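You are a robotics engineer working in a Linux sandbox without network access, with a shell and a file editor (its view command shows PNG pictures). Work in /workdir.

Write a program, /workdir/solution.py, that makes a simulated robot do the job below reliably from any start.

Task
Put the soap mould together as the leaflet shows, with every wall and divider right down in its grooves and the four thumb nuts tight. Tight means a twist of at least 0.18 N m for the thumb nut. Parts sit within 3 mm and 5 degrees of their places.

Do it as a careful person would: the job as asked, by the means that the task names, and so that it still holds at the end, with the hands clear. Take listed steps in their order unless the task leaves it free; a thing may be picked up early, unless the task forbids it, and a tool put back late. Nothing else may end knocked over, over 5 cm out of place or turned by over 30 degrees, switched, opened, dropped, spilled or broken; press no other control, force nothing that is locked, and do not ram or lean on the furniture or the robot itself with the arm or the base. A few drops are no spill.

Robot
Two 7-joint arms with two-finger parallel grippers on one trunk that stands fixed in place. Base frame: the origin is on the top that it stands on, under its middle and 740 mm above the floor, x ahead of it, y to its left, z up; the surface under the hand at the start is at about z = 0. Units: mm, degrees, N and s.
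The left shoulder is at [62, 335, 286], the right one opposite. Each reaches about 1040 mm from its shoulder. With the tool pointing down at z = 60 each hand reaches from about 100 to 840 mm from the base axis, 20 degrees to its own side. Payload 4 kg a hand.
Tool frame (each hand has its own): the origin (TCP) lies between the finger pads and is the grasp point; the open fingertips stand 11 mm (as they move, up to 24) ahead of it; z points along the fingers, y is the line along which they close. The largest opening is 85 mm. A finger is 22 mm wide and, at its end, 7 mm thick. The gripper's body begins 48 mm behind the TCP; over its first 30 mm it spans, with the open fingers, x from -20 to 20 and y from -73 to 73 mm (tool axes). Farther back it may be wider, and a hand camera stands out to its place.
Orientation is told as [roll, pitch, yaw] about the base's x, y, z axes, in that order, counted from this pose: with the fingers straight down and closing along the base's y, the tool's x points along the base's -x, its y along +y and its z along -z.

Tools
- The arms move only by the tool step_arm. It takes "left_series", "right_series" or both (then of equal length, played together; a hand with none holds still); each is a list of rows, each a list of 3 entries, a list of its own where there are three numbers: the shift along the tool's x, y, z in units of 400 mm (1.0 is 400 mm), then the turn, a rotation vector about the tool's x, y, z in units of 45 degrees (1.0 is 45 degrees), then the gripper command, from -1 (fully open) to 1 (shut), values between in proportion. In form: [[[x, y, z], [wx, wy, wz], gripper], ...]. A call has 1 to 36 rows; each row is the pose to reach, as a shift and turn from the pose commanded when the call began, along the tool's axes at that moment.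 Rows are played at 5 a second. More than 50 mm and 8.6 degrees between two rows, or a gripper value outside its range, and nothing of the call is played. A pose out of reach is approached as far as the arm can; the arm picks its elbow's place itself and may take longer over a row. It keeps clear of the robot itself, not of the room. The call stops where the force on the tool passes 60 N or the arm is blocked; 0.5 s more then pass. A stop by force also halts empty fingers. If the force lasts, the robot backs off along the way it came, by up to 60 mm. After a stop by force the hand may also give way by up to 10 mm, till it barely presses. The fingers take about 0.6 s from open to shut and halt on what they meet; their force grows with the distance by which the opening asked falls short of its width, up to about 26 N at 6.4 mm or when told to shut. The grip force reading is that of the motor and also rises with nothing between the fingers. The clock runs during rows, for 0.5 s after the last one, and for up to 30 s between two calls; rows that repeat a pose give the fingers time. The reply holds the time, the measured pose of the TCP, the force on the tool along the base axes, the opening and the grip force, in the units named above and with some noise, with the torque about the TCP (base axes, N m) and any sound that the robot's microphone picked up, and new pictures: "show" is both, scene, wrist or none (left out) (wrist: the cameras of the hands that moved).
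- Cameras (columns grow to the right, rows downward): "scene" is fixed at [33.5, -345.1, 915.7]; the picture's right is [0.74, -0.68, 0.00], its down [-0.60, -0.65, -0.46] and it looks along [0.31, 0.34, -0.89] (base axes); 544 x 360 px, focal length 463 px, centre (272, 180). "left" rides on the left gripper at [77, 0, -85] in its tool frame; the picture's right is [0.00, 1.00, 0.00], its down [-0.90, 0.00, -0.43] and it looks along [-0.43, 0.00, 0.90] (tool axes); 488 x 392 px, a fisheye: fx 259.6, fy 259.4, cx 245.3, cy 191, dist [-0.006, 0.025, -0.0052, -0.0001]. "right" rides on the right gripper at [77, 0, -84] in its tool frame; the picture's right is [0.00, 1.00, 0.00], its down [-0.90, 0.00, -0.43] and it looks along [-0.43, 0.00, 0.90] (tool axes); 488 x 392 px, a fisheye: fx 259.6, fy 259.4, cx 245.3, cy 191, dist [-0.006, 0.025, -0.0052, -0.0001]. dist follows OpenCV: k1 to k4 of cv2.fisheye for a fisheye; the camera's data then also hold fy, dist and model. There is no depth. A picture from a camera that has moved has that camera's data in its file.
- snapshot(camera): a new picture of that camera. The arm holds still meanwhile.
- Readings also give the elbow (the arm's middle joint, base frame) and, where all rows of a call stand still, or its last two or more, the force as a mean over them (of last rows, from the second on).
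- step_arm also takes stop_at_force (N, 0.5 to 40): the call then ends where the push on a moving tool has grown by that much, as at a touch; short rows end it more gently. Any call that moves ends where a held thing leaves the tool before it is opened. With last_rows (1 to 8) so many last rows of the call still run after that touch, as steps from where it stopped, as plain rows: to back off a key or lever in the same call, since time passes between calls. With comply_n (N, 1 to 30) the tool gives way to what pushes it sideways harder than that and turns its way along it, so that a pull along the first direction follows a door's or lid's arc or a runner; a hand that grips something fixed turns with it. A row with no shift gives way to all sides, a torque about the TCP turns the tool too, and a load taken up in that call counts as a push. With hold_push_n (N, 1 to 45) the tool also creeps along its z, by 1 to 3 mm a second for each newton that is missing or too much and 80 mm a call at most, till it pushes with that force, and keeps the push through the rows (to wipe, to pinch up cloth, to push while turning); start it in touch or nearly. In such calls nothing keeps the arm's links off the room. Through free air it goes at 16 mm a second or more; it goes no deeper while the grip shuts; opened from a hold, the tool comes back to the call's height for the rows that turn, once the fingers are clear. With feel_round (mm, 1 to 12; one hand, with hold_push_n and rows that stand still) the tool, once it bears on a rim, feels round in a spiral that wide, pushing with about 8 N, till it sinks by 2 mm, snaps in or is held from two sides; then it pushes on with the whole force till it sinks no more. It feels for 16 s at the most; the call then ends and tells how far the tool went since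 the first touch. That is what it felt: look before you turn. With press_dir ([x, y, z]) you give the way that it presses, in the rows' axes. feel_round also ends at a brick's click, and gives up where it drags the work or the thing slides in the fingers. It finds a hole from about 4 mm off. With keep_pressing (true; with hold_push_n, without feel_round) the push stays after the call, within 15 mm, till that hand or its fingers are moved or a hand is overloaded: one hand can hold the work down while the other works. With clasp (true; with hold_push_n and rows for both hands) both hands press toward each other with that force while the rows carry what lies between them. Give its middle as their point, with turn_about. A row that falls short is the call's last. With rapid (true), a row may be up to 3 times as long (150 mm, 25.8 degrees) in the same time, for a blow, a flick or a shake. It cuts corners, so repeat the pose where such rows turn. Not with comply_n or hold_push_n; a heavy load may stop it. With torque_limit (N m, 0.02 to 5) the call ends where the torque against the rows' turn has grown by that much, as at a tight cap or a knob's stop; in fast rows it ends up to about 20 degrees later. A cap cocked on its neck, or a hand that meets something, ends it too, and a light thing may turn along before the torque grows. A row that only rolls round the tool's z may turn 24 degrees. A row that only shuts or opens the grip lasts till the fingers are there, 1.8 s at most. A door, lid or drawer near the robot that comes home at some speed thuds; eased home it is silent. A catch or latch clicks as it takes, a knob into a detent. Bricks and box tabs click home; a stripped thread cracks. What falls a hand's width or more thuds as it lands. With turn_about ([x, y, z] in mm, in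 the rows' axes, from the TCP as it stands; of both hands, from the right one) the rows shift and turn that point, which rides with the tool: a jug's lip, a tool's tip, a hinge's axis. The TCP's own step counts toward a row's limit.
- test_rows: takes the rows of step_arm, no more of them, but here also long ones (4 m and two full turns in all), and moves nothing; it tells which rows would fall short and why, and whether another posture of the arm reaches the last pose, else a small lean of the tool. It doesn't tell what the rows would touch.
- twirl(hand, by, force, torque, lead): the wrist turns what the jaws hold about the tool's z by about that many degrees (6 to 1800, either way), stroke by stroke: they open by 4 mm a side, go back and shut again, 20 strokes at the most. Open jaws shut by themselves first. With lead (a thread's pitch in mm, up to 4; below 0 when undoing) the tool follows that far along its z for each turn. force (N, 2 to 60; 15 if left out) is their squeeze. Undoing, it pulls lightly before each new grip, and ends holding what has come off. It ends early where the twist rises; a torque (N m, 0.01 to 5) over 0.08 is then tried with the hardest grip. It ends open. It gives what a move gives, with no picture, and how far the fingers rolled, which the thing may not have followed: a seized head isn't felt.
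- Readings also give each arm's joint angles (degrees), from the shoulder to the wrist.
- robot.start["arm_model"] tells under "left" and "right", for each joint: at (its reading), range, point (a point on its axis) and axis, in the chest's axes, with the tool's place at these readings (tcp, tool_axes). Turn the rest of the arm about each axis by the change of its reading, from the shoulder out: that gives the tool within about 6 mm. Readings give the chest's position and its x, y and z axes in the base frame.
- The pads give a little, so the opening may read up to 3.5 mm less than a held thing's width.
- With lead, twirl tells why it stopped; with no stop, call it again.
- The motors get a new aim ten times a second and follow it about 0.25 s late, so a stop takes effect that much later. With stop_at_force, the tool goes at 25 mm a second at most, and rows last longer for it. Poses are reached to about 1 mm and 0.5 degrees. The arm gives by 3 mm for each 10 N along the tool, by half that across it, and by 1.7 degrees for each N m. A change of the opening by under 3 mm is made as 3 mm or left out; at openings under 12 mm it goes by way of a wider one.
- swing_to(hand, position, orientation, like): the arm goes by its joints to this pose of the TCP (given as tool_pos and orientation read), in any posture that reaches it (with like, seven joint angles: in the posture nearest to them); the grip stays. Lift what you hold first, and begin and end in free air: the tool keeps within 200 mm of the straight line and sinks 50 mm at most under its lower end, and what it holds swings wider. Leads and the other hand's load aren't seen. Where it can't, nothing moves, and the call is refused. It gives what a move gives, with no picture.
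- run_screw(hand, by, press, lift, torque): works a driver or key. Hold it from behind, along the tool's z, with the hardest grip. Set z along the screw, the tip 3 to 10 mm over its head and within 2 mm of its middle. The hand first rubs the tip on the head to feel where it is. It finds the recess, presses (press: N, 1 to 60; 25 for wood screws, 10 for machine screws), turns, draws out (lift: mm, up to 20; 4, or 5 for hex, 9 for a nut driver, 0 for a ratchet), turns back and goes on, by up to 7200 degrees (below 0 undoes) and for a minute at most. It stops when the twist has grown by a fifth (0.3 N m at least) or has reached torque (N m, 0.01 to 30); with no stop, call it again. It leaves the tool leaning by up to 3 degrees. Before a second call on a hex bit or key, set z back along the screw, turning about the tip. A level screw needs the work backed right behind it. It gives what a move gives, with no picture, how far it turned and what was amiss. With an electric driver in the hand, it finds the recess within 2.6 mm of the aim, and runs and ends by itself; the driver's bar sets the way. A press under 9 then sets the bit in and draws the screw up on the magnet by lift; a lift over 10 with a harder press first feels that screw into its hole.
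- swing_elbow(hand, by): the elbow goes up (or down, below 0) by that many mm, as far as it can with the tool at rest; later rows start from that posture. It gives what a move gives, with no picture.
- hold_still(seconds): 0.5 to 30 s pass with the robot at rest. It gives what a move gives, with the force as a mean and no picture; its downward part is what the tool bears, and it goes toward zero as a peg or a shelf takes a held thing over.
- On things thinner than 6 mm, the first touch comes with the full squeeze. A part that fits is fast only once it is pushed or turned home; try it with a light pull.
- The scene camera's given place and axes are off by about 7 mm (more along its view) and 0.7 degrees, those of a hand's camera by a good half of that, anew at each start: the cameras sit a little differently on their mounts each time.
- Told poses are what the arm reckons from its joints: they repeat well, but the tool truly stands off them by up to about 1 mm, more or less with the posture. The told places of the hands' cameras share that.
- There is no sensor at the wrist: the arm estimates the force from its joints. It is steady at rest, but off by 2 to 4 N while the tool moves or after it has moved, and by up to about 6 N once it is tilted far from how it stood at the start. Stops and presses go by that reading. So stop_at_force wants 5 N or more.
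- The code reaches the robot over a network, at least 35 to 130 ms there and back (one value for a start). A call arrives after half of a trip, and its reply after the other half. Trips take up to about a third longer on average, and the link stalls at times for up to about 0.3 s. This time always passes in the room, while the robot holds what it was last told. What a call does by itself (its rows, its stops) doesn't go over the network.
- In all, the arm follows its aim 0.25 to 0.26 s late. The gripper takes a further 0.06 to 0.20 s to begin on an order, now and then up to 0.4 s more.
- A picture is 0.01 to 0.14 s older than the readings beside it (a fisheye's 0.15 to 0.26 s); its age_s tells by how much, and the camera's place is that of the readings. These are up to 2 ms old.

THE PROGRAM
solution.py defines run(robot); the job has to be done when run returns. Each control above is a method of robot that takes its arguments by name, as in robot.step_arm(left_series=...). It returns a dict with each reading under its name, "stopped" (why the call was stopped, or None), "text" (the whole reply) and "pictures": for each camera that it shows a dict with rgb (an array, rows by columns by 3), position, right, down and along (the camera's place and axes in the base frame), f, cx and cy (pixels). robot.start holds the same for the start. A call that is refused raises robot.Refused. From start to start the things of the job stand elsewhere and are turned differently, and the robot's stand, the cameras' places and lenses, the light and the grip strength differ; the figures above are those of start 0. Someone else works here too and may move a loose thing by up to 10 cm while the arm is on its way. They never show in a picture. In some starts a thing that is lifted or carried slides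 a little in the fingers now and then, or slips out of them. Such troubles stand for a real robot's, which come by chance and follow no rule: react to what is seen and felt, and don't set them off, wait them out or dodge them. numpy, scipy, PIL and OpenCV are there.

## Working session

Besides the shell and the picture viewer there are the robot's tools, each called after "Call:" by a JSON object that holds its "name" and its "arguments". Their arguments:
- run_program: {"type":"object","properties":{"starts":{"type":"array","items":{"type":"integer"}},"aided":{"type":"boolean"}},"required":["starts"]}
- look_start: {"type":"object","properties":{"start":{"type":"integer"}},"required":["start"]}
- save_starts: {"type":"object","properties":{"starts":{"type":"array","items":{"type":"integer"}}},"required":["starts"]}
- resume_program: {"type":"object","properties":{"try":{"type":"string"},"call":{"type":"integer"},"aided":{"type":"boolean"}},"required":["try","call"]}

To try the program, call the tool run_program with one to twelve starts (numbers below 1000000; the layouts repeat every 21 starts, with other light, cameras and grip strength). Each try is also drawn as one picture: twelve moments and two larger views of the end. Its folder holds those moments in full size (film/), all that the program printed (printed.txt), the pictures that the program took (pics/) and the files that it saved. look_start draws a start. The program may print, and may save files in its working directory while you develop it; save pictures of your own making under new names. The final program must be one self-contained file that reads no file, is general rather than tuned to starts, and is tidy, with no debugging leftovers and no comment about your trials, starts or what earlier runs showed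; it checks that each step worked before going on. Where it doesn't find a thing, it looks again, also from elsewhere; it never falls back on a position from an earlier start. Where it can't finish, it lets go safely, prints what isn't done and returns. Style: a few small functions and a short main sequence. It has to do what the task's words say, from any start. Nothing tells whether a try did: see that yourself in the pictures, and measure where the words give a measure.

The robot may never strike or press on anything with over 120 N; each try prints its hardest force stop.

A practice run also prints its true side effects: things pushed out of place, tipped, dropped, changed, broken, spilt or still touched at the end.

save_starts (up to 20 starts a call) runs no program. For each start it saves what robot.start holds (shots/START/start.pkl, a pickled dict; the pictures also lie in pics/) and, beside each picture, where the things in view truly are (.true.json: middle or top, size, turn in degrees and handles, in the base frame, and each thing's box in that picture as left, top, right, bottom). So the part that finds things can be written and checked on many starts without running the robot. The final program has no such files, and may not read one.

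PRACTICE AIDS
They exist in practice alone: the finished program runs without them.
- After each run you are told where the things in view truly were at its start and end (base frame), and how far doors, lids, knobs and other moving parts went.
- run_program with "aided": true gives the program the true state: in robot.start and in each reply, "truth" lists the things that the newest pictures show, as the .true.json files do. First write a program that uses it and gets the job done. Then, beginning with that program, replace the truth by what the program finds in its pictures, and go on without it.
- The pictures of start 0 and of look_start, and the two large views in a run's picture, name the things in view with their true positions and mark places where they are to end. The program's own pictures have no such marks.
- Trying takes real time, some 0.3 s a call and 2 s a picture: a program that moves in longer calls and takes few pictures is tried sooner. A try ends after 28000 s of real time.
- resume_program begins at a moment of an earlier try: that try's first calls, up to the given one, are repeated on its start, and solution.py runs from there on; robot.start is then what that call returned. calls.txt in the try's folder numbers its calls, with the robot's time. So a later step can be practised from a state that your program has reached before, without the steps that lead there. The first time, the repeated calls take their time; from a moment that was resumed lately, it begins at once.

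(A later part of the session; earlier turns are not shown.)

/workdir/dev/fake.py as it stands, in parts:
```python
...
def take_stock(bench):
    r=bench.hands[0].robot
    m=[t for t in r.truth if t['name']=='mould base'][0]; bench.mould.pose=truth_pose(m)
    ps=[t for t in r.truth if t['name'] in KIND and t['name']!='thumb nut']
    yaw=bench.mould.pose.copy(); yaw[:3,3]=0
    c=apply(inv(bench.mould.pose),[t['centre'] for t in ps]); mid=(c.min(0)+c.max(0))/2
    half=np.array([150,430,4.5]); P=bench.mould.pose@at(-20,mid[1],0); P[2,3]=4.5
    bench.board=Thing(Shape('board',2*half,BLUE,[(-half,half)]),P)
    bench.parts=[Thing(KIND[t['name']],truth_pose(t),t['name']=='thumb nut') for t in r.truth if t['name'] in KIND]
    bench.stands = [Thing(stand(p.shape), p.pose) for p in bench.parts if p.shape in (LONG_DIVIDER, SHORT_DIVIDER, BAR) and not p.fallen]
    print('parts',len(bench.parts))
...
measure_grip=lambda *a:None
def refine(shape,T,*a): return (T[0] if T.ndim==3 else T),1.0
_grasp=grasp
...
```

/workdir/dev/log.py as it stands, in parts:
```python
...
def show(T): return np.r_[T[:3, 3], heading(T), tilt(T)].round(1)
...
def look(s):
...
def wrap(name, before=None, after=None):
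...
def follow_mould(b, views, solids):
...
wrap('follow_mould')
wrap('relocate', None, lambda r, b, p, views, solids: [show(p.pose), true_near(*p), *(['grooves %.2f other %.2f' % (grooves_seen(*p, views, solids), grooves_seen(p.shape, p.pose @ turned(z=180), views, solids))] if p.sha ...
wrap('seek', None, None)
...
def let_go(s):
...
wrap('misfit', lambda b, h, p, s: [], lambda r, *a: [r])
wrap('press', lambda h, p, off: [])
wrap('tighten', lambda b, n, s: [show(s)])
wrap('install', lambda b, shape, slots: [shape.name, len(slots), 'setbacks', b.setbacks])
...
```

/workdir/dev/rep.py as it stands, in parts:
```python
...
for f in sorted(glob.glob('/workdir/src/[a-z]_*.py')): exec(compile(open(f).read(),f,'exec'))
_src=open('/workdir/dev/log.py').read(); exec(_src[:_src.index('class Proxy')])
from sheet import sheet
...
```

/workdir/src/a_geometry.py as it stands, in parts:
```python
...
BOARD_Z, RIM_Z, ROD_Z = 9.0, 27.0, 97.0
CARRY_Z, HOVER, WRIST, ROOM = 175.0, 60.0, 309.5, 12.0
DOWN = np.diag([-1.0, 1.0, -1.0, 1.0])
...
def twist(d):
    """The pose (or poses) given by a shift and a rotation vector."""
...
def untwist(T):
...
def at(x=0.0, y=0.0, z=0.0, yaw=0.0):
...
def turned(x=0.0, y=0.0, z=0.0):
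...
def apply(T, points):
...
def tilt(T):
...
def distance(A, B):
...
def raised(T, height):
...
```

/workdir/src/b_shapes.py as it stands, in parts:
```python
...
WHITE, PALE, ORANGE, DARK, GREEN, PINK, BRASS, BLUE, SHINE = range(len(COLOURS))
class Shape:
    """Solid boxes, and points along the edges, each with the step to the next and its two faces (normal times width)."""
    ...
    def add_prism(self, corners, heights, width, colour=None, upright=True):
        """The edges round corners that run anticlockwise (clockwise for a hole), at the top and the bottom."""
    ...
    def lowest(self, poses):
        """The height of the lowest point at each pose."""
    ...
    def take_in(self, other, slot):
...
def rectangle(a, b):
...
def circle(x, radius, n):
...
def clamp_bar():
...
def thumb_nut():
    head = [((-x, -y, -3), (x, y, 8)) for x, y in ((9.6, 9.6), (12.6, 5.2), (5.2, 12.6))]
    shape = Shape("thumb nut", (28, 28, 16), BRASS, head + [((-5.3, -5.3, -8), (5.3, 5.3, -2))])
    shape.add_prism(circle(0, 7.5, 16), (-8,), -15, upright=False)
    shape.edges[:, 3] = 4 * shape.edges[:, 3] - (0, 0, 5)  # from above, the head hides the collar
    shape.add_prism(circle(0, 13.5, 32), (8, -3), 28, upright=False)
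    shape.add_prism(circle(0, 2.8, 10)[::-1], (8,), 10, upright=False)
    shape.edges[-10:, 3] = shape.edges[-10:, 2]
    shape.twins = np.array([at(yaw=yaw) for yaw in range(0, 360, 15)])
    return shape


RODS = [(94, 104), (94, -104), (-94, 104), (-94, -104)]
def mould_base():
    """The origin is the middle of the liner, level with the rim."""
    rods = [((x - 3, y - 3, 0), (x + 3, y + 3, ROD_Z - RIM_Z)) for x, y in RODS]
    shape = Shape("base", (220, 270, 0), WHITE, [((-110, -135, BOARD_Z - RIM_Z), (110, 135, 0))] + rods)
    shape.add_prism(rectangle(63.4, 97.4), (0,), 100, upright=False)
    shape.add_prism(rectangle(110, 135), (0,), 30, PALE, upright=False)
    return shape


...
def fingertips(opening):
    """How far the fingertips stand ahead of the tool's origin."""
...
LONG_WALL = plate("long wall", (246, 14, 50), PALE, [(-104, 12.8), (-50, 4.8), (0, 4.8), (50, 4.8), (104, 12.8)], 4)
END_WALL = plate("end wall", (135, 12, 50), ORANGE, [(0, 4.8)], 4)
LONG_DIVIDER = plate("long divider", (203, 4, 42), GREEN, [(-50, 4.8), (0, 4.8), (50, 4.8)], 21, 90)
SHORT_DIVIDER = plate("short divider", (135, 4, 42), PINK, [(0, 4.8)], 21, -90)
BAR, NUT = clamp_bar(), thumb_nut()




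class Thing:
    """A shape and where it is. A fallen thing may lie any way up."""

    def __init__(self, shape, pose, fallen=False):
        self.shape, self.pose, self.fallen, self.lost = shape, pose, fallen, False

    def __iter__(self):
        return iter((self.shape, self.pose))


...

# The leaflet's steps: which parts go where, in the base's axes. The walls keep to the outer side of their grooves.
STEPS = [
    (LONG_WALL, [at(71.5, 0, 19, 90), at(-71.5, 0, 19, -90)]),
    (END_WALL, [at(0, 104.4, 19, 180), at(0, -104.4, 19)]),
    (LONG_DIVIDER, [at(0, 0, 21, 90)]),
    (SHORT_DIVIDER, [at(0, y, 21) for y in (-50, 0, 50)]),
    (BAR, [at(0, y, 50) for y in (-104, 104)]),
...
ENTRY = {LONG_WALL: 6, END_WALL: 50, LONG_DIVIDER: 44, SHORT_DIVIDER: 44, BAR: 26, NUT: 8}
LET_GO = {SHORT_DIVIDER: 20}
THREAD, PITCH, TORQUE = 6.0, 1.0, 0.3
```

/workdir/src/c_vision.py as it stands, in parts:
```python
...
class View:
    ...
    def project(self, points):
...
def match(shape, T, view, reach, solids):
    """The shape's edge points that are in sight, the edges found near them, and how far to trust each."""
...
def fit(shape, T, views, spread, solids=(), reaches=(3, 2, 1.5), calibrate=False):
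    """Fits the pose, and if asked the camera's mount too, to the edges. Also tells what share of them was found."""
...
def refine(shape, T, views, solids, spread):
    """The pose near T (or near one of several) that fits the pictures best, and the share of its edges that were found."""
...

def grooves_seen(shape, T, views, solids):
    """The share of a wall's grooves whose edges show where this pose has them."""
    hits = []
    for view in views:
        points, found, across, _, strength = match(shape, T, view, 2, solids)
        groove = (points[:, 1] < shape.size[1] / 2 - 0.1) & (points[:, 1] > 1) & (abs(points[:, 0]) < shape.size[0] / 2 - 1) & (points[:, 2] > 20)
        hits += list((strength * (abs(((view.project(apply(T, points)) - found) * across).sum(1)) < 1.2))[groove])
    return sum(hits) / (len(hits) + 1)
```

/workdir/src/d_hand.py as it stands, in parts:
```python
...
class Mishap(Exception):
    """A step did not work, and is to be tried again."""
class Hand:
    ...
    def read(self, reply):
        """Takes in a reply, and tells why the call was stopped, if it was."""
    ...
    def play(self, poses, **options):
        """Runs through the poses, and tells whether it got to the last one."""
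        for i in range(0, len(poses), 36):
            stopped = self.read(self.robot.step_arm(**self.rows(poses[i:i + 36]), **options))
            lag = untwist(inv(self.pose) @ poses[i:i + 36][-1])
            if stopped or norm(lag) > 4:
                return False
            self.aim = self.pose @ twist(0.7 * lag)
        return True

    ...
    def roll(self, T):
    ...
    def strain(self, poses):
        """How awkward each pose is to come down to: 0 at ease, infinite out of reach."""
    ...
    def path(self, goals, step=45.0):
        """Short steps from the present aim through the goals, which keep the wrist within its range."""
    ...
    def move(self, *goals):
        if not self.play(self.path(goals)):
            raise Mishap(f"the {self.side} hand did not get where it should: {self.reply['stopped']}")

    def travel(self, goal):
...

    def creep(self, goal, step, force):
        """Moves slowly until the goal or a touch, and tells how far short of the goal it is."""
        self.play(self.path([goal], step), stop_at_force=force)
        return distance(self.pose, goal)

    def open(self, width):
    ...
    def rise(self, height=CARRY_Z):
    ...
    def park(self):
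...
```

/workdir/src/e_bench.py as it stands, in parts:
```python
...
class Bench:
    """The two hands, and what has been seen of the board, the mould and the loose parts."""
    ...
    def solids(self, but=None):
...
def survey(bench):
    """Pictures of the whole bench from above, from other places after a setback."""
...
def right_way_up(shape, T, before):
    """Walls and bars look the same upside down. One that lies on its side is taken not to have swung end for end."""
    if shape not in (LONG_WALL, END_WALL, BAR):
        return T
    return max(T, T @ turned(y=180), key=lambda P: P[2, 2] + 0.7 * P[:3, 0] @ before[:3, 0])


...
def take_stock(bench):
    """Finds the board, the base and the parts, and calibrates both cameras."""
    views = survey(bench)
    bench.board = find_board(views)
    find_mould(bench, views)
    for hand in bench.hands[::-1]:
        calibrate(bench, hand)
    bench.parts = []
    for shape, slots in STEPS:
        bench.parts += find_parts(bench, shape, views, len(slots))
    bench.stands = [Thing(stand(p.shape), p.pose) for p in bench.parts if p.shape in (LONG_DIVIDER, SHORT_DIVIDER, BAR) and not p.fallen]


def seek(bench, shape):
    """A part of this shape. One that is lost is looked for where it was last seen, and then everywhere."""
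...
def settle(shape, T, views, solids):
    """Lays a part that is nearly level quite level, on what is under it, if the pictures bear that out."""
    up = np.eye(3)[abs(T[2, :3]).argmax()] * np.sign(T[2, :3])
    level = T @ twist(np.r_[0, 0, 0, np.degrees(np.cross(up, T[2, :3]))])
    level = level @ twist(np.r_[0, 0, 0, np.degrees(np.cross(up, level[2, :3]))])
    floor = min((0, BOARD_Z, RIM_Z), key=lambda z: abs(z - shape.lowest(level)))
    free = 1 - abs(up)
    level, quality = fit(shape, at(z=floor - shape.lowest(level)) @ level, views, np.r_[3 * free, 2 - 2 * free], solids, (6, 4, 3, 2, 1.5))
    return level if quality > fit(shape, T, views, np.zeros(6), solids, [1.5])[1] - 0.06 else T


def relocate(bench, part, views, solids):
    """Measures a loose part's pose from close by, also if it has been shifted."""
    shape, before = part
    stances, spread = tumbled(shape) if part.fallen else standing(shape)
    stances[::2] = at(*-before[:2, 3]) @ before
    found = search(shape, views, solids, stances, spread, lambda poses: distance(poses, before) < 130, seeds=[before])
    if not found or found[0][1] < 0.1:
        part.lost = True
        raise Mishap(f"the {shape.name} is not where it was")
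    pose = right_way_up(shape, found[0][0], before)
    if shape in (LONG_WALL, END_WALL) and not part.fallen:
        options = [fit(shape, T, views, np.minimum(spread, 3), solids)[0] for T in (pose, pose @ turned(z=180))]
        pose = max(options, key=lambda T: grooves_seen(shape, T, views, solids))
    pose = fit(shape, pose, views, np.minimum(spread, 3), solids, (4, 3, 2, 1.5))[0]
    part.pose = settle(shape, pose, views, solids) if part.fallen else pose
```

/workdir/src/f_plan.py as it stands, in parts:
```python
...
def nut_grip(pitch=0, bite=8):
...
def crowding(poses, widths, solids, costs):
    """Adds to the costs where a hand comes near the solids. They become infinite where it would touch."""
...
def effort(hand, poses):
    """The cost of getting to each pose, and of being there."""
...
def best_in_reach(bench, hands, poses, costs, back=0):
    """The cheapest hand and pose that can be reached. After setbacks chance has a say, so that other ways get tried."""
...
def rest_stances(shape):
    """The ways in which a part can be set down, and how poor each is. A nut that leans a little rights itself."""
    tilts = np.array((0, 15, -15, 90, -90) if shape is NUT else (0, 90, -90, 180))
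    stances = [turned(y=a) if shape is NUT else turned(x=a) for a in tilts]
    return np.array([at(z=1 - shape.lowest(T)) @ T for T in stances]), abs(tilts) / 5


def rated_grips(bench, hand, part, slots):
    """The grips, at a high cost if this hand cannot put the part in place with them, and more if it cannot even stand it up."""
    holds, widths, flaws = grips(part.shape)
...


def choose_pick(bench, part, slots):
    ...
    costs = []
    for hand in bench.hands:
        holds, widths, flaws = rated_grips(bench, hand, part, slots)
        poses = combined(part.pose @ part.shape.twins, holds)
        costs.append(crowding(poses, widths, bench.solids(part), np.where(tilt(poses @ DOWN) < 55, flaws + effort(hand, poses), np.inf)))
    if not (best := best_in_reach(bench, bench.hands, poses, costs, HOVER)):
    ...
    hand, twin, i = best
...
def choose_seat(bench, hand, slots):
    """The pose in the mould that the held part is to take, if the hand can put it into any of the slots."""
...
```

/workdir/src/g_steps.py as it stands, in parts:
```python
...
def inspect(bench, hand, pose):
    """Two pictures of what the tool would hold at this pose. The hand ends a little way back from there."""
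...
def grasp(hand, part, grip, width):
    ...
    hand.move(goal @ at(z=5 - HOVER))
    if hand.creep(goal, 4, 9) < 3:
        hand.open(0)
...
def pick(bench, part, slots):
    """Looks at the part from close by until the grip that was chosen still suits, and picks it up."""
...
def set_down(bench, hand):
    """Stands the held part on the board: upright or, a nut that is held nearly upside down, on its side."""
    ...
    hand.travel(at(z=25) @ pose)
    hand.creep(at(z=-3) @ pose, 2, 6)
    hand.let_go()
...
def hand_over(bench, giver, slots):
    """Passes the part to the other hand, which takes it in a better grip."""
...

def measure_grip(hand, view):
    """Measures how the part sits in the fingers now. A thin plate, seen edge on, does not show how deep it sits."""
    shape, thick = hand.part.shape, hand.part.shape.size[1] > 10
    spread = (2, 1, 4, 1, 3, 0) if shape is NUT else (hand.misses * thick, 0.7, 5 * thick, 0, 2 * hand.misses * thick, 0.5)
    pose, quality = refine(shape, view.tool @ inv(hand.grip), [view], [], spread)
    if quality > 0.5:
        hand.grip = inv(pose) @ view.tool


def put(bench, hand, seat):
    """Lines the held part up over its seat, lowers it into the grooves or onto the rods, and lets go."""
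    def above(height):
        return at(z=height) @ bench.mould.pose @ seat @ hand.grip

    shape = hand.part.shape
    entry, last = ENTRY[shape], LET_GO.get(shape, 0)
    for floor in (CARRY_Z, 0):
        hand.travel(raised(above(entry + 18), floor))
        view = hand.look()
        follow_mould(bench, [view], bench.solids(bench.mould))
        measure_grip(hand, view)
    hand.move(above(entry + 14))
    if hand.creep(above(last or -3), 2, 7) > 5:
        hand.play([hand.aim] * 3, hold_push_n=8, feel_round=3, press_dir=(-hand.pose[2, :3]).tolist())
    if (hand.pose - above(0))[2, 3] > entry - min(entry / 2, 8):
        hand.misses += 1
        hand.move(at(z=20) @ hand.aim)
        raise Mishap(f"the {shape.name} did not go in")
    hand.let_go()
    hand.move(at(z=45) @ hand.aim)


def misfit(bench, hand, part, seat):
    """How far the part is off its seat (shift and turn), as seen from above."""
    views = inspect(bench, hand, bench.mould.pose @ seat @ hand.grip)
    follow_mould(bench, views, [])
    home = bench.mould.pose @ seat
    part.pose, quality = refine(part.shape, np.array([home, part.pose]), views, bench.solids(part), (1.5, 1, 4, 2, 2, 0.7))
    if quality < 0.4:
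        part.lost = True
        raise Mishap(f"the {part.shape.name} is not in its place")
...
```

```bash
cd /workdir; for r in 012_start2 012_start13; do grep -E "twirl| tighten \[" runs/$r/diag.txt | sed -E 's/.*tighten (\[[^]]*\]).*/\nT/; s/.*pos \[[^,]*, [^,]*, ([^]]*)\].*rolled: ([0-9.]+).*strokes: ([0-9]+).*/\2(z\1)/' | tr '\n' ' '; echo; done
python3 - <<'E'
import re
def sub(p,a,b,n=1):
    s=open(p).read(); assert a in s,(p,a); open(p,'w').write(s.replace(a,b))
def between(p,a,b,new):
    s=open(p).read(); i=s.index(a); j=s.index(b,i) if b else len(s); open(p,'w').write(s[:i]+new+s[j:])
p='src/b_shapes.py'
sub(p,'circle(0, 13.5, 32)','circle(0, 13.8, 32)')
between(p,'    rods = [((x - 3','    shape.add_prism(rectangle(63.4','''    rods = [((x - 3, y - 3, 0), (x + 3, y + 3, ROD_Z - RIM_Z)) for x, y in RODS]
    rims = [np.sort(side * np.array(box), 0) for box in (((79, -135, -7), (110, 135, 0)), ((-63, 111, -7), (63, 135, 0))) for side in ([1, 1, 1], [-1, -1, 1])]
    shape = Shape("base", (220, 270, 0), WHITE, [((-110, -135, BOARD_Z - RIM_Z), (110, 135, -6)), ((-63, -97, -7), (63, 97, 0)), *rims, *rods])
''')
sub(p,'''BAR, NUT = clamp_bar(), thumb_nut()




''','''BAR, NUT = clamp_bar(), thumb_nut()


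''')
sub(p,'''    """A shape and where it is. A fallen thing may lie any way up."""''','''    """A shape and where it is. A fallen thing may lie any way up. One that has been put in the mould has a seat."""''')
sub(p,"self.shape, self.pose, self.fallen, self.lost = shape, pose, fallen, False","self.shape, self.pose, self.fallen, self.lost, self.seat = shape, pose, fallen, False, None")
sub(p," The walls keep to the outer side of their grooves.","")
sub(p,"71.5","71"); sub(p,"104.4","104")

p='src/c_vision.py'
between(p,'def grooves_seen(',None,'''def notches_seen(shape, T, views, solids):
    """How many more of a plate's notch edges show where this pose has them than do not."""
    votes = 0.0
    for view in views:
        points, found, across, _, strength = match(shape, T, view, 2, solids)
        near = abs(((view.project(apply(T, points)) - found) * across).sum(1)) < 1.2
        votes += (2 * strength * near - 1)[(abs(points) > shape.size / 2 - 0.1).sum(1) < 2].sum()
    return votes
''')

p='src/d_hand.py'
sub(p,'''            if stopped or norm(lag) > 4:
''','''            if stopped or "out of reach" in self.reply["text"] or norm(lag) > 8:
''')
sub(p,'''        if not self.play(self.path(goals)):
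            raise Mishap(f"the {self.side} hand did not get where it should: {self.reply['stopped']}")
''','''        if not self.play([*self.path(goals), goals[-1]]):
            raise Mishap(f"the {self.side} hand did not get where it should")
''')
sub(p,'''    def creep(self, goal, step, force):
        """Moves slowly until the goal or a touch, and tells how far short of the goal it is."""
        self.play(self.path([goal], step), stop_at_force=force)
        return distance(self.pose, goal)
''','''    def creep(self, *goals, step=2, force=7):
        """Moves slowly until the last goal or a touch, and tells how far short of that goal it is."""
        self.play(self.path(goals, step), stop_at_force=force)
        return distance(self.pose, goals[-1])

    def unwind(self):
        """Turns the wrist to the middle of its range."""
        self.play([self.aim @ turned(z=angle) for angle in np.linspace(0, self.reply[self.side + "_joint angles"][6], 24)])
''')

p='src/e_bench.py'
sub(p,'''    views = survey(bench)
    bench.board''','''    for hand in bench.hands:
        hand.unwind()
    views = survey(bench)
    bench.board''')
sub(p,"floor = min((0, BOARD_Z, RIM_Z)","floor = min((0, BOARD_Z, RIM_Z - 6, RIM_Z)")
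between(p,'    pose = right_way_up(shape, found[0][0], before)','    part.pose = settle','''    pose = fit(shape, found[0][0], views, np.minimum(spread, 3), solids, (4, 3, 2, 1.5))[0]
    if shape in WALLS or part.fallen and shape in DIVIDERS:
        other = fit(shape, pose @ turned(x=180), views, np.minimum(spread, 3), solids)[0]
        pose = other if notches_seen(shape, other, views, solids) > notches_seen(shape, pose, views, solids) + 3 else pose
    pose = right_way_up(shape, pose, before)
''')
sub(p,"if shape not in (LONG_WALL, END_WALL, BAR):","if shape not in (*WALLS, BAR):")
sub(p,"p.shape in (LONG_DIVIDER, SHORT_DIVIDER, BAR)","p.shape in (*DIVIDERS, BAR)")
sub('src/b_shapes.py',"BAR, NUT = clamp_bar(), thumb_nut()\n","BAR, NUT = clamp_bar(), thumb_nut()\nWALLS, DIVIDERS = (LONG_WALL, END_WALL), (LONG_DIVIDER, SHORT_DIVIDER)\n")

p='src/f_plan.py'
between(p,'    tilts = np.array((0, 15','def rated_grips','''    tilts, drops = np.array([*product((0, 15, -15, 90, -90), (1, 5))] if shape is NUT else [*product((0, 90, -90, 180), [1])]).T
    stances = [turned(y=a) if shape is NUT else turned(x=a) for a in tilts]
    return np.array([at(z=drop - shape.lowest(T)) @ T for T, drop in zip(stances, drops)]), abs(tilts) / 5 + 2 * (drops - 1)


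''')

p='src/g_steps.py'
sub(p,"hand.creep(goal, 4, 9)","hand.creep(goal, step=4, force=9)")
sub(p,"hand.creep(at(z=-3) @ pose, 2, 6)","hand.creep(at(z=-3) @ pose, force=6)")
between(p,'def measure_grip(',None,'''def measure_grip(hand, view):
    """Measures how the part sits in the fingers now. A plate, seen edge on, hardly shows how deep it sits."""
    shape, before = hand.part.shape, view.tool @ inv(hand.grip)
    thick = shape not in DIVIDERS
    pose, quality = refine(shape, before, [view], [], (hand.misses * thick, 0.7, 4 * thick, 0, 2 * hand.misses * thick, 0.5) if shape is not NUT else (hand.misses, 1, 4, 1, 3, 0))
    change = untwist(inv(before) @ pose)
    change[2] *= shape is NUT or change[2] < -3.5 and quality > 0.6
    if quality > 0.5:
        hand.grip = inv(twist(change)) @ hand.grip


def lead_in(hand, home):
    """Dips one end of a plate into its groove, slides it to the groove's end and lowers the other end, which then has room."""
    length, _, height = hand.part.shape.size
    ways = []
    for end in (1, -1):
        corner, slope = at(end * length / 2, 0, -height / 2), end * np.degrees(14 / length)
        stages = [(-3, 22, slope), (-3, -5, slope), (1.3, -5, slope), (1.3, -5, 0), (0, -5, 0)]
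        ways.append([home @ at(end * x, 0, ENTRY[hand.part.shape] + z) @ corner @ turned(y=a) @ inv(corner) @ hand.grip for x, z, a in stages])
    start, dip, *slide = min(ways, key=lambda way: hand.strain(way[0]))
    hand.move(start)
    short = hand.creep(dip)
    hand.creep(*at(z=short) @ np.array(slide), step=1, force=15)


def work_in(hand, goal):
    """Lowers the held part to the goal, feeling round for the way in where it catches. Tells how far above the goal it ends."""
    hand.creep(at(z=-6 * (hand.part.shape not in LET_GO)) @ goal)
    heights = [np.inf, (hand.pose - goal)[2, 3]]
    while 1.5 < heights[-1] < heights[-2] - 1.5:
        hand.play([hand.aim] * 3, hold_push_n=8, feel_round=3, press_dir=(-hand.pose[2, :3]).tolist())
        heights.append((hand.pose - goal)[2, 3])
    return heights[-1]


def put(bench, hand, seat):
    """Lines the held part up over its seat, lowers it into the grooves or onto the rods, and lets go."""
    def above(height):
        return at(z=height) @ bench.mould.pose @ seat @ hand.grip

    shape = hand.part.shape
    entry, last = ENTRY[shape], LET_GO.get(shape, 0)
    for floor in (CARRY_Z, 0):
        hand.travel(raised(above(entry + 25), floor))
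        view = hand.look()
        follow_mould(bench, [view], bench.solids(bench.mould))
        measure_grip(hand, view)
    if shape in WALLS + DIVIDERS:
        lead_in(hand, bench.mould.pose @ seat)
    else:
        hand.move(above(entry + 20))
    if last + work_in(hand, above(last)) > (4.5 if shape is NUT else max(entry - 10, 12)):
        hand.misses += 1
        hand.move(at(z=20) @ hand.aim)
        raise Mishap(f"the {shape.name} did not go in")
    hand.part.fallen = True
    hand.let_go()
    hand.move(at(z=45) @ hand.aim)


def misfit(bench, hand, part, seat):
    """How far the part is off its seat (shift and turn), as seen from above."""
    views = inspect(bench, hand, bench.mould.pose @ seat @ hand.grip)
    follow_mould(bench, views, [])
    home = bench.mould.pose @ seat
    spread = (1.5, 1, 4, 2, 2, 0) if part.shape is NUT else (1.5, 1, 4, 0, 150 / part.shape.size[0], 0.7)
    part.pose, quality = refine(part.shape, np.array([home, at(z=(part.pose - home)[2, 3]) @ home]), views, bench.solids(part), spread)
    if quality < 0.4:
        part.lost = True
        raise Mishap(f"the {part.shape.name} is not in its place")
    return untwist(inv(home) @ part.pose)


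def press_down(hand, part, home):
    """Pushes both ends of the part down with the shut fingers, and tells how far proud of its home the higher one stays."""
    length, width, height = part.shape.size
    hand.open(0)
    ends, proud = [(x, 0, height / 2) for x in (length / 2 - 40, 40 - length / 2)], []
    for top, floor in sorted(zip(apply(part.pose, ends), apply(home, ends)[:, 2]), key=lambda end: -end[0][2]):
        pose = at(*top - apply(hand.aim, [0, 0, fingertips(0)])) @ hand.aim
        hand.move(raised(pose, hand.aim[2, 3]), at(z=10) @ pose)
        hand.creep(at(z=floor - top[2] - 5) @ pose, force=12)
        proud.append(apply(hand.pose, [[x, 0, fingertips(0)] for x in (-11, 11)])[:, 2].min() - floor)
        hand.move(at(z=25) @ pose)
    hand.width = width + ROOM
    return max(proud)


def check_seated(bench, hand, part, seat):
    """Makes sure that the part is in its place and right down."""
    off, name = misfit(bench, hand, part, seat), part.shape.name
    if norm(off[:2]) > 2.8 or abs(off[5]) > 3:
        raise Mishap(f"the {name} is not in its place")
    if part.shape is NUT:
        down = off[2] < 3.5 and norm(off[3:5]) < 10
    else:
        down = off[2] + abs(np.radians(off[4])) * part.shape.size[0] / 4 < 2.3 or press_down(hand, part, bench.mould.pose @ seat) < 1.8
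    if not down:
        raise Mishap(f"the {name} is not right down")


def install(bench, shape, slots):
    """Puts one part of this shape into one of the slots."""
    hand = next((hand for hand in bench.hands if hand.part), None) or pick(bench, seek(bench, shape), slots)
    for _ in range(4):
        if hand.misses < 2 and (seat := choose_seat(bench, hand, slots)) is not None:
            break
        stands = shape is NUT or shape not in DIVIDERS and tilt(hand.grip @ DOWN) < 45
        hand = pick(bench, set_down(bench, hand), slots) if stands else hand_over(bench, hand, slots)
    else:
        raise Mishap(f"the {shape.name} is not held in a grip that suits")
    part = hand.part
    put(bench, hand, seat)
    check_seated(bench, hand, part, seat)
    part.seat = seat
    return part


def reach_nut(bench, nut):
    """Puts open fingers round a nut that is on its rod. Gives the hand, and how far the nut has gone down the thread."""
    poses = bench.mould.pose @ nut.seat @ NUT.twins @ nut_grip()
    costs = [crowding(poses, 27, bench.solids(nut), effort(hand, poses) + abs(hand.roll(poses)) / 60) for hand in bench.hands]
    if not (best := best_in_reach(bench, bench.hands, poses, costs)):
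        raise Mishap("no hand can get at the rod")
    hand, i = best
    hand.width, hand.grip = 27 + ROOM, NUT.twins[i] @ nut_grip()
    depth = np.clip(-misfit(bench, hand, nut, nut.seat)[2], 0, THREAD)
    if hand.creep(at(z=-depth) @ bench.mould.pose @ nut.seat @ hand.grip, step=4, force=9) > 3:
        raise Mishap("the fingers did not get round the thumb nut")
    return hand, depth


def twirl(hand, angle):
    """Turns the nut clockwise, and tells whether it resisted with the full torque."""
    return bool(hand.read(hand.robot.twirl(hand=hand.side, by=angle, lead=PITCH, torque=TORQUE)))


def start_nut(bench, shape, slots):
    """Puts a nut on a rod and runs it down to just short of the bar, which one nut alone would lever up."""
    nut = next((part for part in bench.parts if part.seat is not None and not part.lost), None) or install(bench, shape, slots)
    hand, depth = reach_nut(bench, nut)
    turns = (THREAD - 1 - depth * (depth > 2.5)) / PITCH
    for _ in range(3 * int(turns > 0.5)):
        twirl(hand, 120 * turns)
    hand.move(at(z=45) @ hand.aim)
    if misfit(bench, hand, nut, nut.seat)[2] > -THREAD / 2:
        raise Mishap("the thumb nut has not gone down its thread")
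    return nut


def tighten(bench, nut):
    """Turns a nut until it resists with the full torque twice running, and checks that it is down on the bar."""
    hand, _ = reach_nut(bench, nut)
    tight = any(twirl(hand, 720) and twirl(hand, 120) for _ in range(4))
    hand.move(at(z=45) @ hand.aim)
    if misfit(bench, hand, nut, nut.seat)[2] > 2.5 - THREAD or not tight:
        raise Mishap("the thumb nut is not tight")


# ---------------------------------------------------------------- the job

class Unfinished(Exception):
    """A step failed too often."""


def persist(bench, step, *arguments, tries=12):
    """Does a step, and after a mishap does it again."""
    for bench.setbacks in range(tries):
        try:
            for hand in bench.hands:
                hand.rise(CARRY_Z * bool(bench.setbacks))
            return step(bench, *arguments)
        except (Mishap, bench.hands[0].robot.Refused) as trouble:
            print("Setback:", trouble)
    raise Unfinished


def clear_hands(bench):
    for hand in bench.hands:
        if hand.part:
            set_down(bench, hand)
    for hand in bench.hands:
        hand.park()


def assemble(bench, left, loose_nuts):
    """Works through the leaflet's steps, striking off what is done."""
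    for shape, slots in left.items():
        while slots:
            part = persist(bench, start_nut if shape is NUT else install, shape, slots)
            bench.parts.remove(part)
            slots[:] = [slot for slot in slots if distance(slot, part.seat) > 20]
            if shape is NUT:
                loose_nuts.append(part)
            else:
                bench.mould.shape.take_in(shape, part.seat)
    while loose_nuts:
        persist(bench, tighten, loose_nuts[-1])
        loose_nuts.pop()


def run(robot):
    bench, left, loose_nuts = Bench(robot), {shape: list(slots) for shape, slots in STEPS}, []
    try:
        persist(bench, take_stock)
        assemble(bench, left, loose_nuts)
        print("The mould is together and its nuts are tight.")
    except Unfinished:
        missing = [f"{len(slots)} x {shape.name}" for shape, slots in left.items() if slots]
        print("Not done. Still to fit:", ", ".join(missing) or "nothing", "- nuts still to tighten:", len(left[NUT]) + len(loose_nuts))
    with suppress(Unfinished):
        persist(bench, clear_hands, tries=4)
''')
p='dev/log.py'
sub(p,"'grooves %.2f other %.2f' % (grooves_seen(*p, views, solids), grooves_seen(p.shape, p.pose @ turned(z=180), views, solids))] if p.shape in (LONG_WALL, END_WALL)","'notches %.0f other %.0f' % (notches_seen(*p, views, solids), notches_seen(p.shape, p.pose @ turned(x=180), views, solids))] if p.shape in WALLS or p.fallen and p.shape in DIVIDERS")
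sub(p,"wrap('press', lambda h, p, off: [])","wrap('press_down', lambda h, p, home: [], lambda r, *a: ['%.1f' % r])\nwrap('work_in', None, lambda r, *a: ['%.1f' % r])\nwrap('start_nut', lambda b, n, s: [len(s)])")
sub(p,"wrap('tighten', lambda b, n, s: [show(s)])","wrap('tighten', lambda b, n: [show(n.seat)])")
p='dev/fake.py'
sub(p,"def refine(shape,T,*a): return (T[0] if T.ndim==3 else T),1.0","def refine(shape,T,*a): return (at(z=-5*(shape is NUT))@T[0] if T.ndim==3 else T),1.0")
E
python3 dev/fake.py 0 | tail -5 | cut -c1-200
```

```text
 T 720.0(z111.8) 720.0(z110.0) 720.0(z109.0) 432.0(z106.6) 2.0(z106.7)  T 720.0(z112.9) 720.0(z110.6) 720.0(z108.5) 11.0(z108.0) 1.0(z108.1)  T 720.0(z113.1) 720.0(z111.0) 695.0(z108.5) 1.0(z108.0) 
 T 720.0(z111.7) 720.0(z110.1) 720.0(z108.1) 300.0(z107.0) 1.0(z107.0)  T 720.0(z113.5) 720.0(z112.7) 720.0(z111.7) 597.0(z109.8) 9.0(z109.6) 
    let go right [ 501.   37.   91. -119.    0.] roll -6 tilt 0
  grasp left thumb nut [251.  47.  17. 121.   0.] grip [ 0.   0.  17.7  0.   0.   0. ] roll -3 tilt 0 t 589
    let go left [497. 245.  91. 166.   0.] roll -3 tilt 0
The mould is together and its nuts are tight.
t 929.799999999998 {'choose_pick': 10.9, 'choose_pick#': 32, 'choose_seat': 0.1, 'choose_seat#': 16, 'choose_spot': 2.7, 'choose_spot#': 2, 'tighten': 0.1, 'tighten#': 4}
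```

```bash
cd /workdir && wc -l src/*.py && cat src/a_geometry.py src/b_shapes.py
```

```text
   76 src/a_geometry.py
  189 src/b_shapes.py
  298 src/c_vision.py
  122 src/d_hand.py
  166 src/e_bench.py
  138 src/f_plan.py
  289 src/g_steps.py
 1278 total
"""Assembles the soap mould: walls, dividers, clamp bars and thumb nuts, in the leaflet's order.

Lengths are in mm and angles in degrees. A pose is a 4 x 4 matrix in the robot's base frame.
"""
from contextlib import suppress
from functools import cached_property
from itertools import product

import cv2
import numpy as np
from numpy.linalg import inv, norm
from scipy.spatial.transform import Rotation

BOARD_Z, RIM_Z, ROD_Z = 9.0, 27.0, 97.0
CARRY_Z, HOVER, WRIST, ROOM = 175.0, 60.0, 309.5, 12.0
DOWN = np.diag([-1.0, 1.0, -1.0, 1.0])
RANDOM = np.random.default_rng(0)


# ---------------------------------------------------------------- poses

def twist(d):
    """The pose (or poses) given by a shift and a rotation vector."""
    d = np.asarray(d, float)
    T = np.tile(np.eye(4), d.shape[:-1] + (1, 1))
    T[..., :3, :3] = Rotation.from_rotvec(d[..., 3:].reshape(-1, 3), degrees=True).as_matrix().reshape(T[..., :3, :3].shape)
    T[..., :3, 3] = d[..., :3]
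    return T


def untwist(T):
    return np.r_[T[:3, 3], Rotation.from_matrix(T[:3, :3]).as_rotvec(degrees=True)]


def at(x=0.0, y=0.0, z=0.0, yaw=0.0):
    return twist([x, y, z, 0, 0, yaw])


def turned(x=0.0, y=0.0, z=0.0):
    return twist([0, 0, 0, x, y, z])


def apply(T, points):
    return np.asarray(points) @ T[..., :3, :3].swapaxes(-1, -2) + (T[:3, 3] if T.ndim == 2 else T[:, None, :3, 3])


def heading(T):
    """The turn about the vertical that is left once the tilt is taken out."""
    return np.degrees(np.arctan2(T[..., 1, 0] - T[..., 0, 1], T[..., 0, 0] + T[..., 1, 1]))


def tilt(T):
    return np.degrees(np.arccos(np.clip(T[..., 2, 2], -1, 1)))


def distance(A, B):
    return norm(A[..., :3, 3] - B[..., :3, 3], axis=-1)


def lean(T):
    """The rotation vector that tilts a tool from straight down to its pose."""
    axis = np.cross([0, 0, -1], T[:3, 2])
    return axis / (norm(axis) + 1e-12) * tilt(T @ DOWN)


def raised(T, height):
    T = T.copy()
    T[..., 2, 3] = np.maximum(T[..., 2, 3], height)
    return T


def combined(first, second):
    """Every pose of the first kind followed by every pose of the second, as a table."""
    return np.asarray(first)[:, None] @ np.asarray(second)


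# ---------------------------------------------------------------- what the parts look like

# Lowest and highest log(red / green), log(green / blue) and log(green), taken relative to the board.
COLOURS = np.array([
    [(0.05, -0.02, 0.3), (0.26, 0.19, 1.6)],     # white liner
    [(0.22, 0.26, -1.0), (0.42, 0.58, 1.1)],     # pale wood
    [(0.42, 0.40, -1.2), (0.68, 0.78, 0.4)],     # orange wood
    [(0.20, 0.08, -2.0), (0.60, 0.45, -0.05)],   # dark wood
    [(-0.50, 0.00, -1.6), (-0.12, 0.22, 0.8)],   # green
    [(0.28, -0.12, -1.3), (0.70, 0.08, 0.8)],    # pink
    [(0.10, 0.75, -1.2), (0.65, 1.80, 1.0)],     # brass
    [(-0.08, -0.08, -1.0), (0.06, 0.08, 0.7)],   # blue board
    [(0.00, -0.08, 0.5), (0.35, 0.80, 2.0)],     # brass that mirrors the light
])
WHITE, PALE, ORANGE, DARK, GREEN, PINK, BRASS, BLUE, SHINE = range(len(COLOURS))


class Shape:
    """Solid boxes, and points along the edges, each with the step to the next and its two faces (normal times width)."""

    def __init__(self, name, size=(0, 0, 0), colour=WHITE, boxes=()):
        self.name, self.size, self.colour = name, np.array(size, float), colour
        self.boxes = np.array(boxes, float).reshape(-1, 2, 3)
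        self.edges, self.colours = np.zeros((0, 4, 3)), np.zeros(0, int)
        self.twins = np.array([at(yaw=0), at(yaw=180)])  # turns that leave it the same

    def add_edge(self, a, b, face, other, colour=None):
        a, b = np.array(a, float), np.array(b, float)
        length = norm(b - a)
        n = max(1, round(length / (5.0 if length > 30 else 1.5)))
        edges = [(a + (b - a) * (i + 1) / (n + 1), (b - a) / n, face, other) for i in range(n)]
        self.edges = np.r_[self.edges, edges]
        self.colours = np.r_[self.colours, [self.colour if colour is None else colour] * n]

    def add_prism(self, corners, heights, width, colour=None, upright=True):
        """The edges round corners that run anticlockwise (clockwise for a hole), at the top and the bottom."""
        corners = np.array(corners, float)
        sides = np.roll(corners, -1, 0) - corners
        faces = np.c_[sides[:, 1], -sides[:, 0], np.zeros(len(sides))]
        for i, (a, side, face) in enumerate(zip(corners, sides, faces)):
            for z, up in zip(heights, (1, -1)):
                self.add_edge([*a, z], [*(a + side), z], [0, 0, up * width], face / norm(face) * max(1.0, np.ptp(heights)), colour)
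            if upright and np.cross(faces[i - 1], face)[2] > 0:
                self.add_edge([*a, heights[0]], [*a, heights[1]], face, faces[i - 1], colour)

    def lowest(self, poses):
        """The height of the lowest point at each pose."""
        up = poses[..., 2, :3]
        return poses[..., 2, 3] + (up @ self.boxes.mean(1).T - abs(up) @ np.ptp(self.boxes, axis=1).T / 2).min(-1)

    def placed(self, T):
        """The boxes and edges in other axes, turned by right angles."""
        edges = self.edges @ T[:3, :3].T
        edges[:, 0] += T[:3, 3]
        return np.sort(apply(T, self.boxes), axis=1), edges

    def take_in(self, other, slot):
        boxes, edges = other.placed(slot)
        top = edges[:, 0, 2] > boxes[:, 1, 2].max() - 2
        self.boxes, self.edges = np.r_[self.boxes, boxes], np.r_[self.edges, edges[top]]
        self.colours = np.r_[self.colours, other.colours[top]]


def rectangle(a, b):
    return [(-a, -b), (a, -b), (a, b), (-a, b)]


def circle(x, radius, n):
    return [(x + radius * np.cos(a), radius * np.sin(a)) for a in np.arange(n) / abs(n) * 2 * np.pi]


def plate(name, size, colour, notches, depth, facing=0):
    """A plate with notches (place, width) in its +y face or, facing 90 or -90, in its top or bottom."""
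    a, b, c = np.abs(apply(turned(x=facing), size)) / 2
    cuts = [-a, *[x + side * width / 2 for x, width in notches for side in (-1, 1)], a]
    teeth = list(zip(cuts[::2], cuts[1::2]))
    shape = Shape(name, size, colour, [((-a, -b, -c), (a, b - depth, c))] + [((x0, b - depth - 1, -c), (x1, b, c)) for x0, x1 in teeth])
    outline = [p for x0, x1 in teeth[::-1] for p in ((x1, b - depth), (x1, b), (x0, b), (x0, b - depth))]
    shape.add_prism([(-a, -b), (a, -b)] + outline[1:-1], (c, -c), 2 * b)
    shape.boxes, shape.edges = shape.placed(turned(x=facing))
    shape.twins = shape.twins[:2 if facing else 1]
    point, along = shape.edges[:, 0], shape.edges[:, 1]
    point[(point[:, 2] > size[2] / 2 - 0.1) & (abs(along[:, 1]) > 0.1) & (abs(point[:, 0]) < a - 1), 2] -= 1.5  # chamfers
    return shape


def clamp_bar():
    shape = Shape("clamp bar", (216, 24, 12), DARK, [((-108, -12, -6), (108, 12, 6))])
    shape.add_prism(rectangle(108, 12), (6, -6), 24)
    for x in (-94, 94):
        shape.add_prism(circle(x, 4.0, 16)[::-1], (6, -6), 8, upright=False)
    return shape


def thumb_nut():
    head = [((-x, -y, -3), (x, y, 8)) for x, y in ((9.6, 9.6), (12.6, 5.2), (5.2, 12.6))]
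    shape = Shape("thumb nut", (28, 28, 16), BRASS, head + [((-5.3, -5.3, -8), (5.3, 5.3, -2))])
    shape.add_prism(circle(0, 7.5, 16), (-8,), -15, upright=False)
    shape.edges[:, 3] = 4 * shape.edges[:, 3] - (0, 0, 5)  # from above, the head hides the collar
    shape.add_prism(circle(0, 13.8, 32), (8, -3), 28, upright=False)
    shape.add_prism(circle(0, 2.8, 10)[::-1], (8,), 10, upright=False)
    shape.edges[-10:, 3] = shape.edges[-10:, 2]
    shape.twins = np.array([at(yaw=yaw) for yaw in range(0, 360, 15)])
    return shape


RODS = [(94, 104), (94, -104), (-94, 104), (-94, -104)]


def mould_base():
    """The origin is the middle of the liner, level with the rim."""
    rods = [((x - 3, y - 3, 0), (x + 3, y + 3, ROD_Z - RIM_Z)) for x, y in RODS]
    rims = [np.sort(side * np.array(box), 0) for box in (((79, -135, -7), (110, 135, 0)), ((-63, 111, -7), (63, 135, 0))) for side in ([1, 1, 1], [-1, -1, 1])]
    shape = Shape("base", (220, 270, 0), WHITE, [((-110, -135, BOARD_Z - RIM_Z), (110, 135, -6)), ((-63, -97, -7), (63, 97, 0)), *rims, *rods])
    shape.add_prism(rectangle(63.4, 97.4), (0,), 100, upright=False)
    shape.add_prism(rectangle(110, 135), (0,), 30, PALE, upright=False)
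    return shape


def stand(shape):
    """What a divider or a bar rests in at first, in that part's axes."""
    x, z = shape.size[0] / 4 + 3, -shape.size[2] / 2
    return Shape("stand", boxes=[((-x, -27, z - 10), (x, 27, z - 1))] if shape is BAR else [((-x, y, z), (x, y + 8, z + 12)) for y in (-11, 3)])


def fingertips(opening):
    """How far the fingertips stand ahead of the tool's origin."""
    return 24 - 13 * (max(opening, 0) / 85) ** 2.4


def gripper(opening, room=0.0):
    """The hand in the tool's axes, with the room that its fingers need to open further."""
    tip, inner, y = fingertips(opening), max(opening, 0) / 2, (max(opening, 0) + room) / 2
    finger = np.array([((-11, inner, tip - 7), (11, y + 7, tip)), ((-11, inner, tip - 41), (11, y + 13, tip - 6)),
                       ((-14, inner, tip - 53), (14, y + 30, tip - 40)), ((-20, min(inner, 10 + inner / 3), -55), (20, min(73, y + 42), tip - 52))])
    body = [((-20, -73, -100), (20, 73, -50)), ((-40, -40, -160), (40, 40, -99)), ((-48, -48, -350), (48, 48, -159)), ((40, -15, -125), (100, 15, -78))]
    return Shape("hand", boxes=[*finger, *np.sort(finger * [1, -1, 1], axis=1), *body])


def clearance(boxes, poses, solids):
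    """For each pose of the boxes, a lower bound of their distance from the solids; below zero where they overlap."""
    gaps = np.full(len(poses), np.inf)
    middle, half = boxes.mean(1), np.ptp(boxes, axis=1) / 2
    for shape, T in solids if len(poses) else ():
        local = inv(T) @ poses
        own, other = local[:, :3, :3].swapaxes(1, 2), np.broadcast_to(np.eye(3), (len(poses), 3, 3))
        axes = np.concatenate([own, other, np.cross(own[:, :, None], other[:, None]).reshape(-1, 9, 3)], 1)
        length = norm(axes, axis=2, keepdims=True)
        axes = np.where(length > 0.05, axes / (length + 1e-9), [0, 0, 1]).swapaxes(1, 2)
        places, reaches = apply(local, middle) @ axes, half @ abs(own @ axes)
        for low, high in shape.boxes:
            apart = abs(places - ((low + high) / 2 @ axes)[:, None]) - reaches - ((high - low) / 2 @ abs(axes))[:, None]
            gaps = np.minimum(gaps, apart.max(2).min(1))
    return gaps


LONG_WALL = plate("long wall", (246, 14, 50), PALE, [(-104, 12.8), (-50, 4.8), (0, 4.8), (50, 4.8), (104, 12.8)], 4)
END_WALL = plate("end wall", (135, 12, 50), ORANGE, [(0, 4.8)], 4)
LONG_DIVIDER = plate("long divider", (203, 4, 42), GREEN, [(-50, 4.8), (0, 4.8), (50, 4.8)], 21, 90)
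SHORT_DIVIDER = plate("short divider", (135, 4, 42), PINK, [(0, 4.8)], 21, -90)
BAR, NUT = clamp_bar(), thumb_nut()
WALLS, DIVIDERS = (LONG_WALL, END_WALL), (LONG_DIVIDER, SHORT_DIVIDER)


class Thing:
    """A shape and where it is. A fallen thing may lie any way up. One that has been put in the mould has a seat."""

    def __init__(self, shape, pose, fallen=False):
        self.shape, self.pose, self.fallen, self.lost, self.seat = shape, pose, fallen, False, None

    def __iter__(self):
        return iter((self.shape, self.pose))


TABLE = Thing(Shape("table", boxes=[((-1000, -1500, -100), (1500, 1500, 0))]), np.eye(4))

# The leaflet's steps: which parts go where, in the base's axes.
STEPS = [
    (LONG_WALL, [at(71, 0, 19, 90), at(-71, 0, 19, -90)]),
    (END_WALL, [at(0, 104, 19, 180), at(0, -104, 19)]),
    (LONG_DIVIDER, [at(0, 0, 21, 90)]),
    (SHORT_DIVIDER, [at(0, y, 21) for y in (-50, 0, 50)]),
    (BAR, [at(0, y, 50) for y in (-104, 104)]),
    (NUT, [at(x, y, 70) for x, y in RODS]),
]
# How far above its slot a part begins to go in, and where it is let go because the fingers can follow no further.
ENTRY = {LONG_WALL: 6, END_WALL: 50, LONG_DIVIDER: 44, SHORT_DIVIDER: 44, BAR: 26, NUT: 8}
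LET_GO = {SHORT_DIVIDER: 20}
THREAD, PITCH, TORQUE = 6.0, 1.0, 0.3
```

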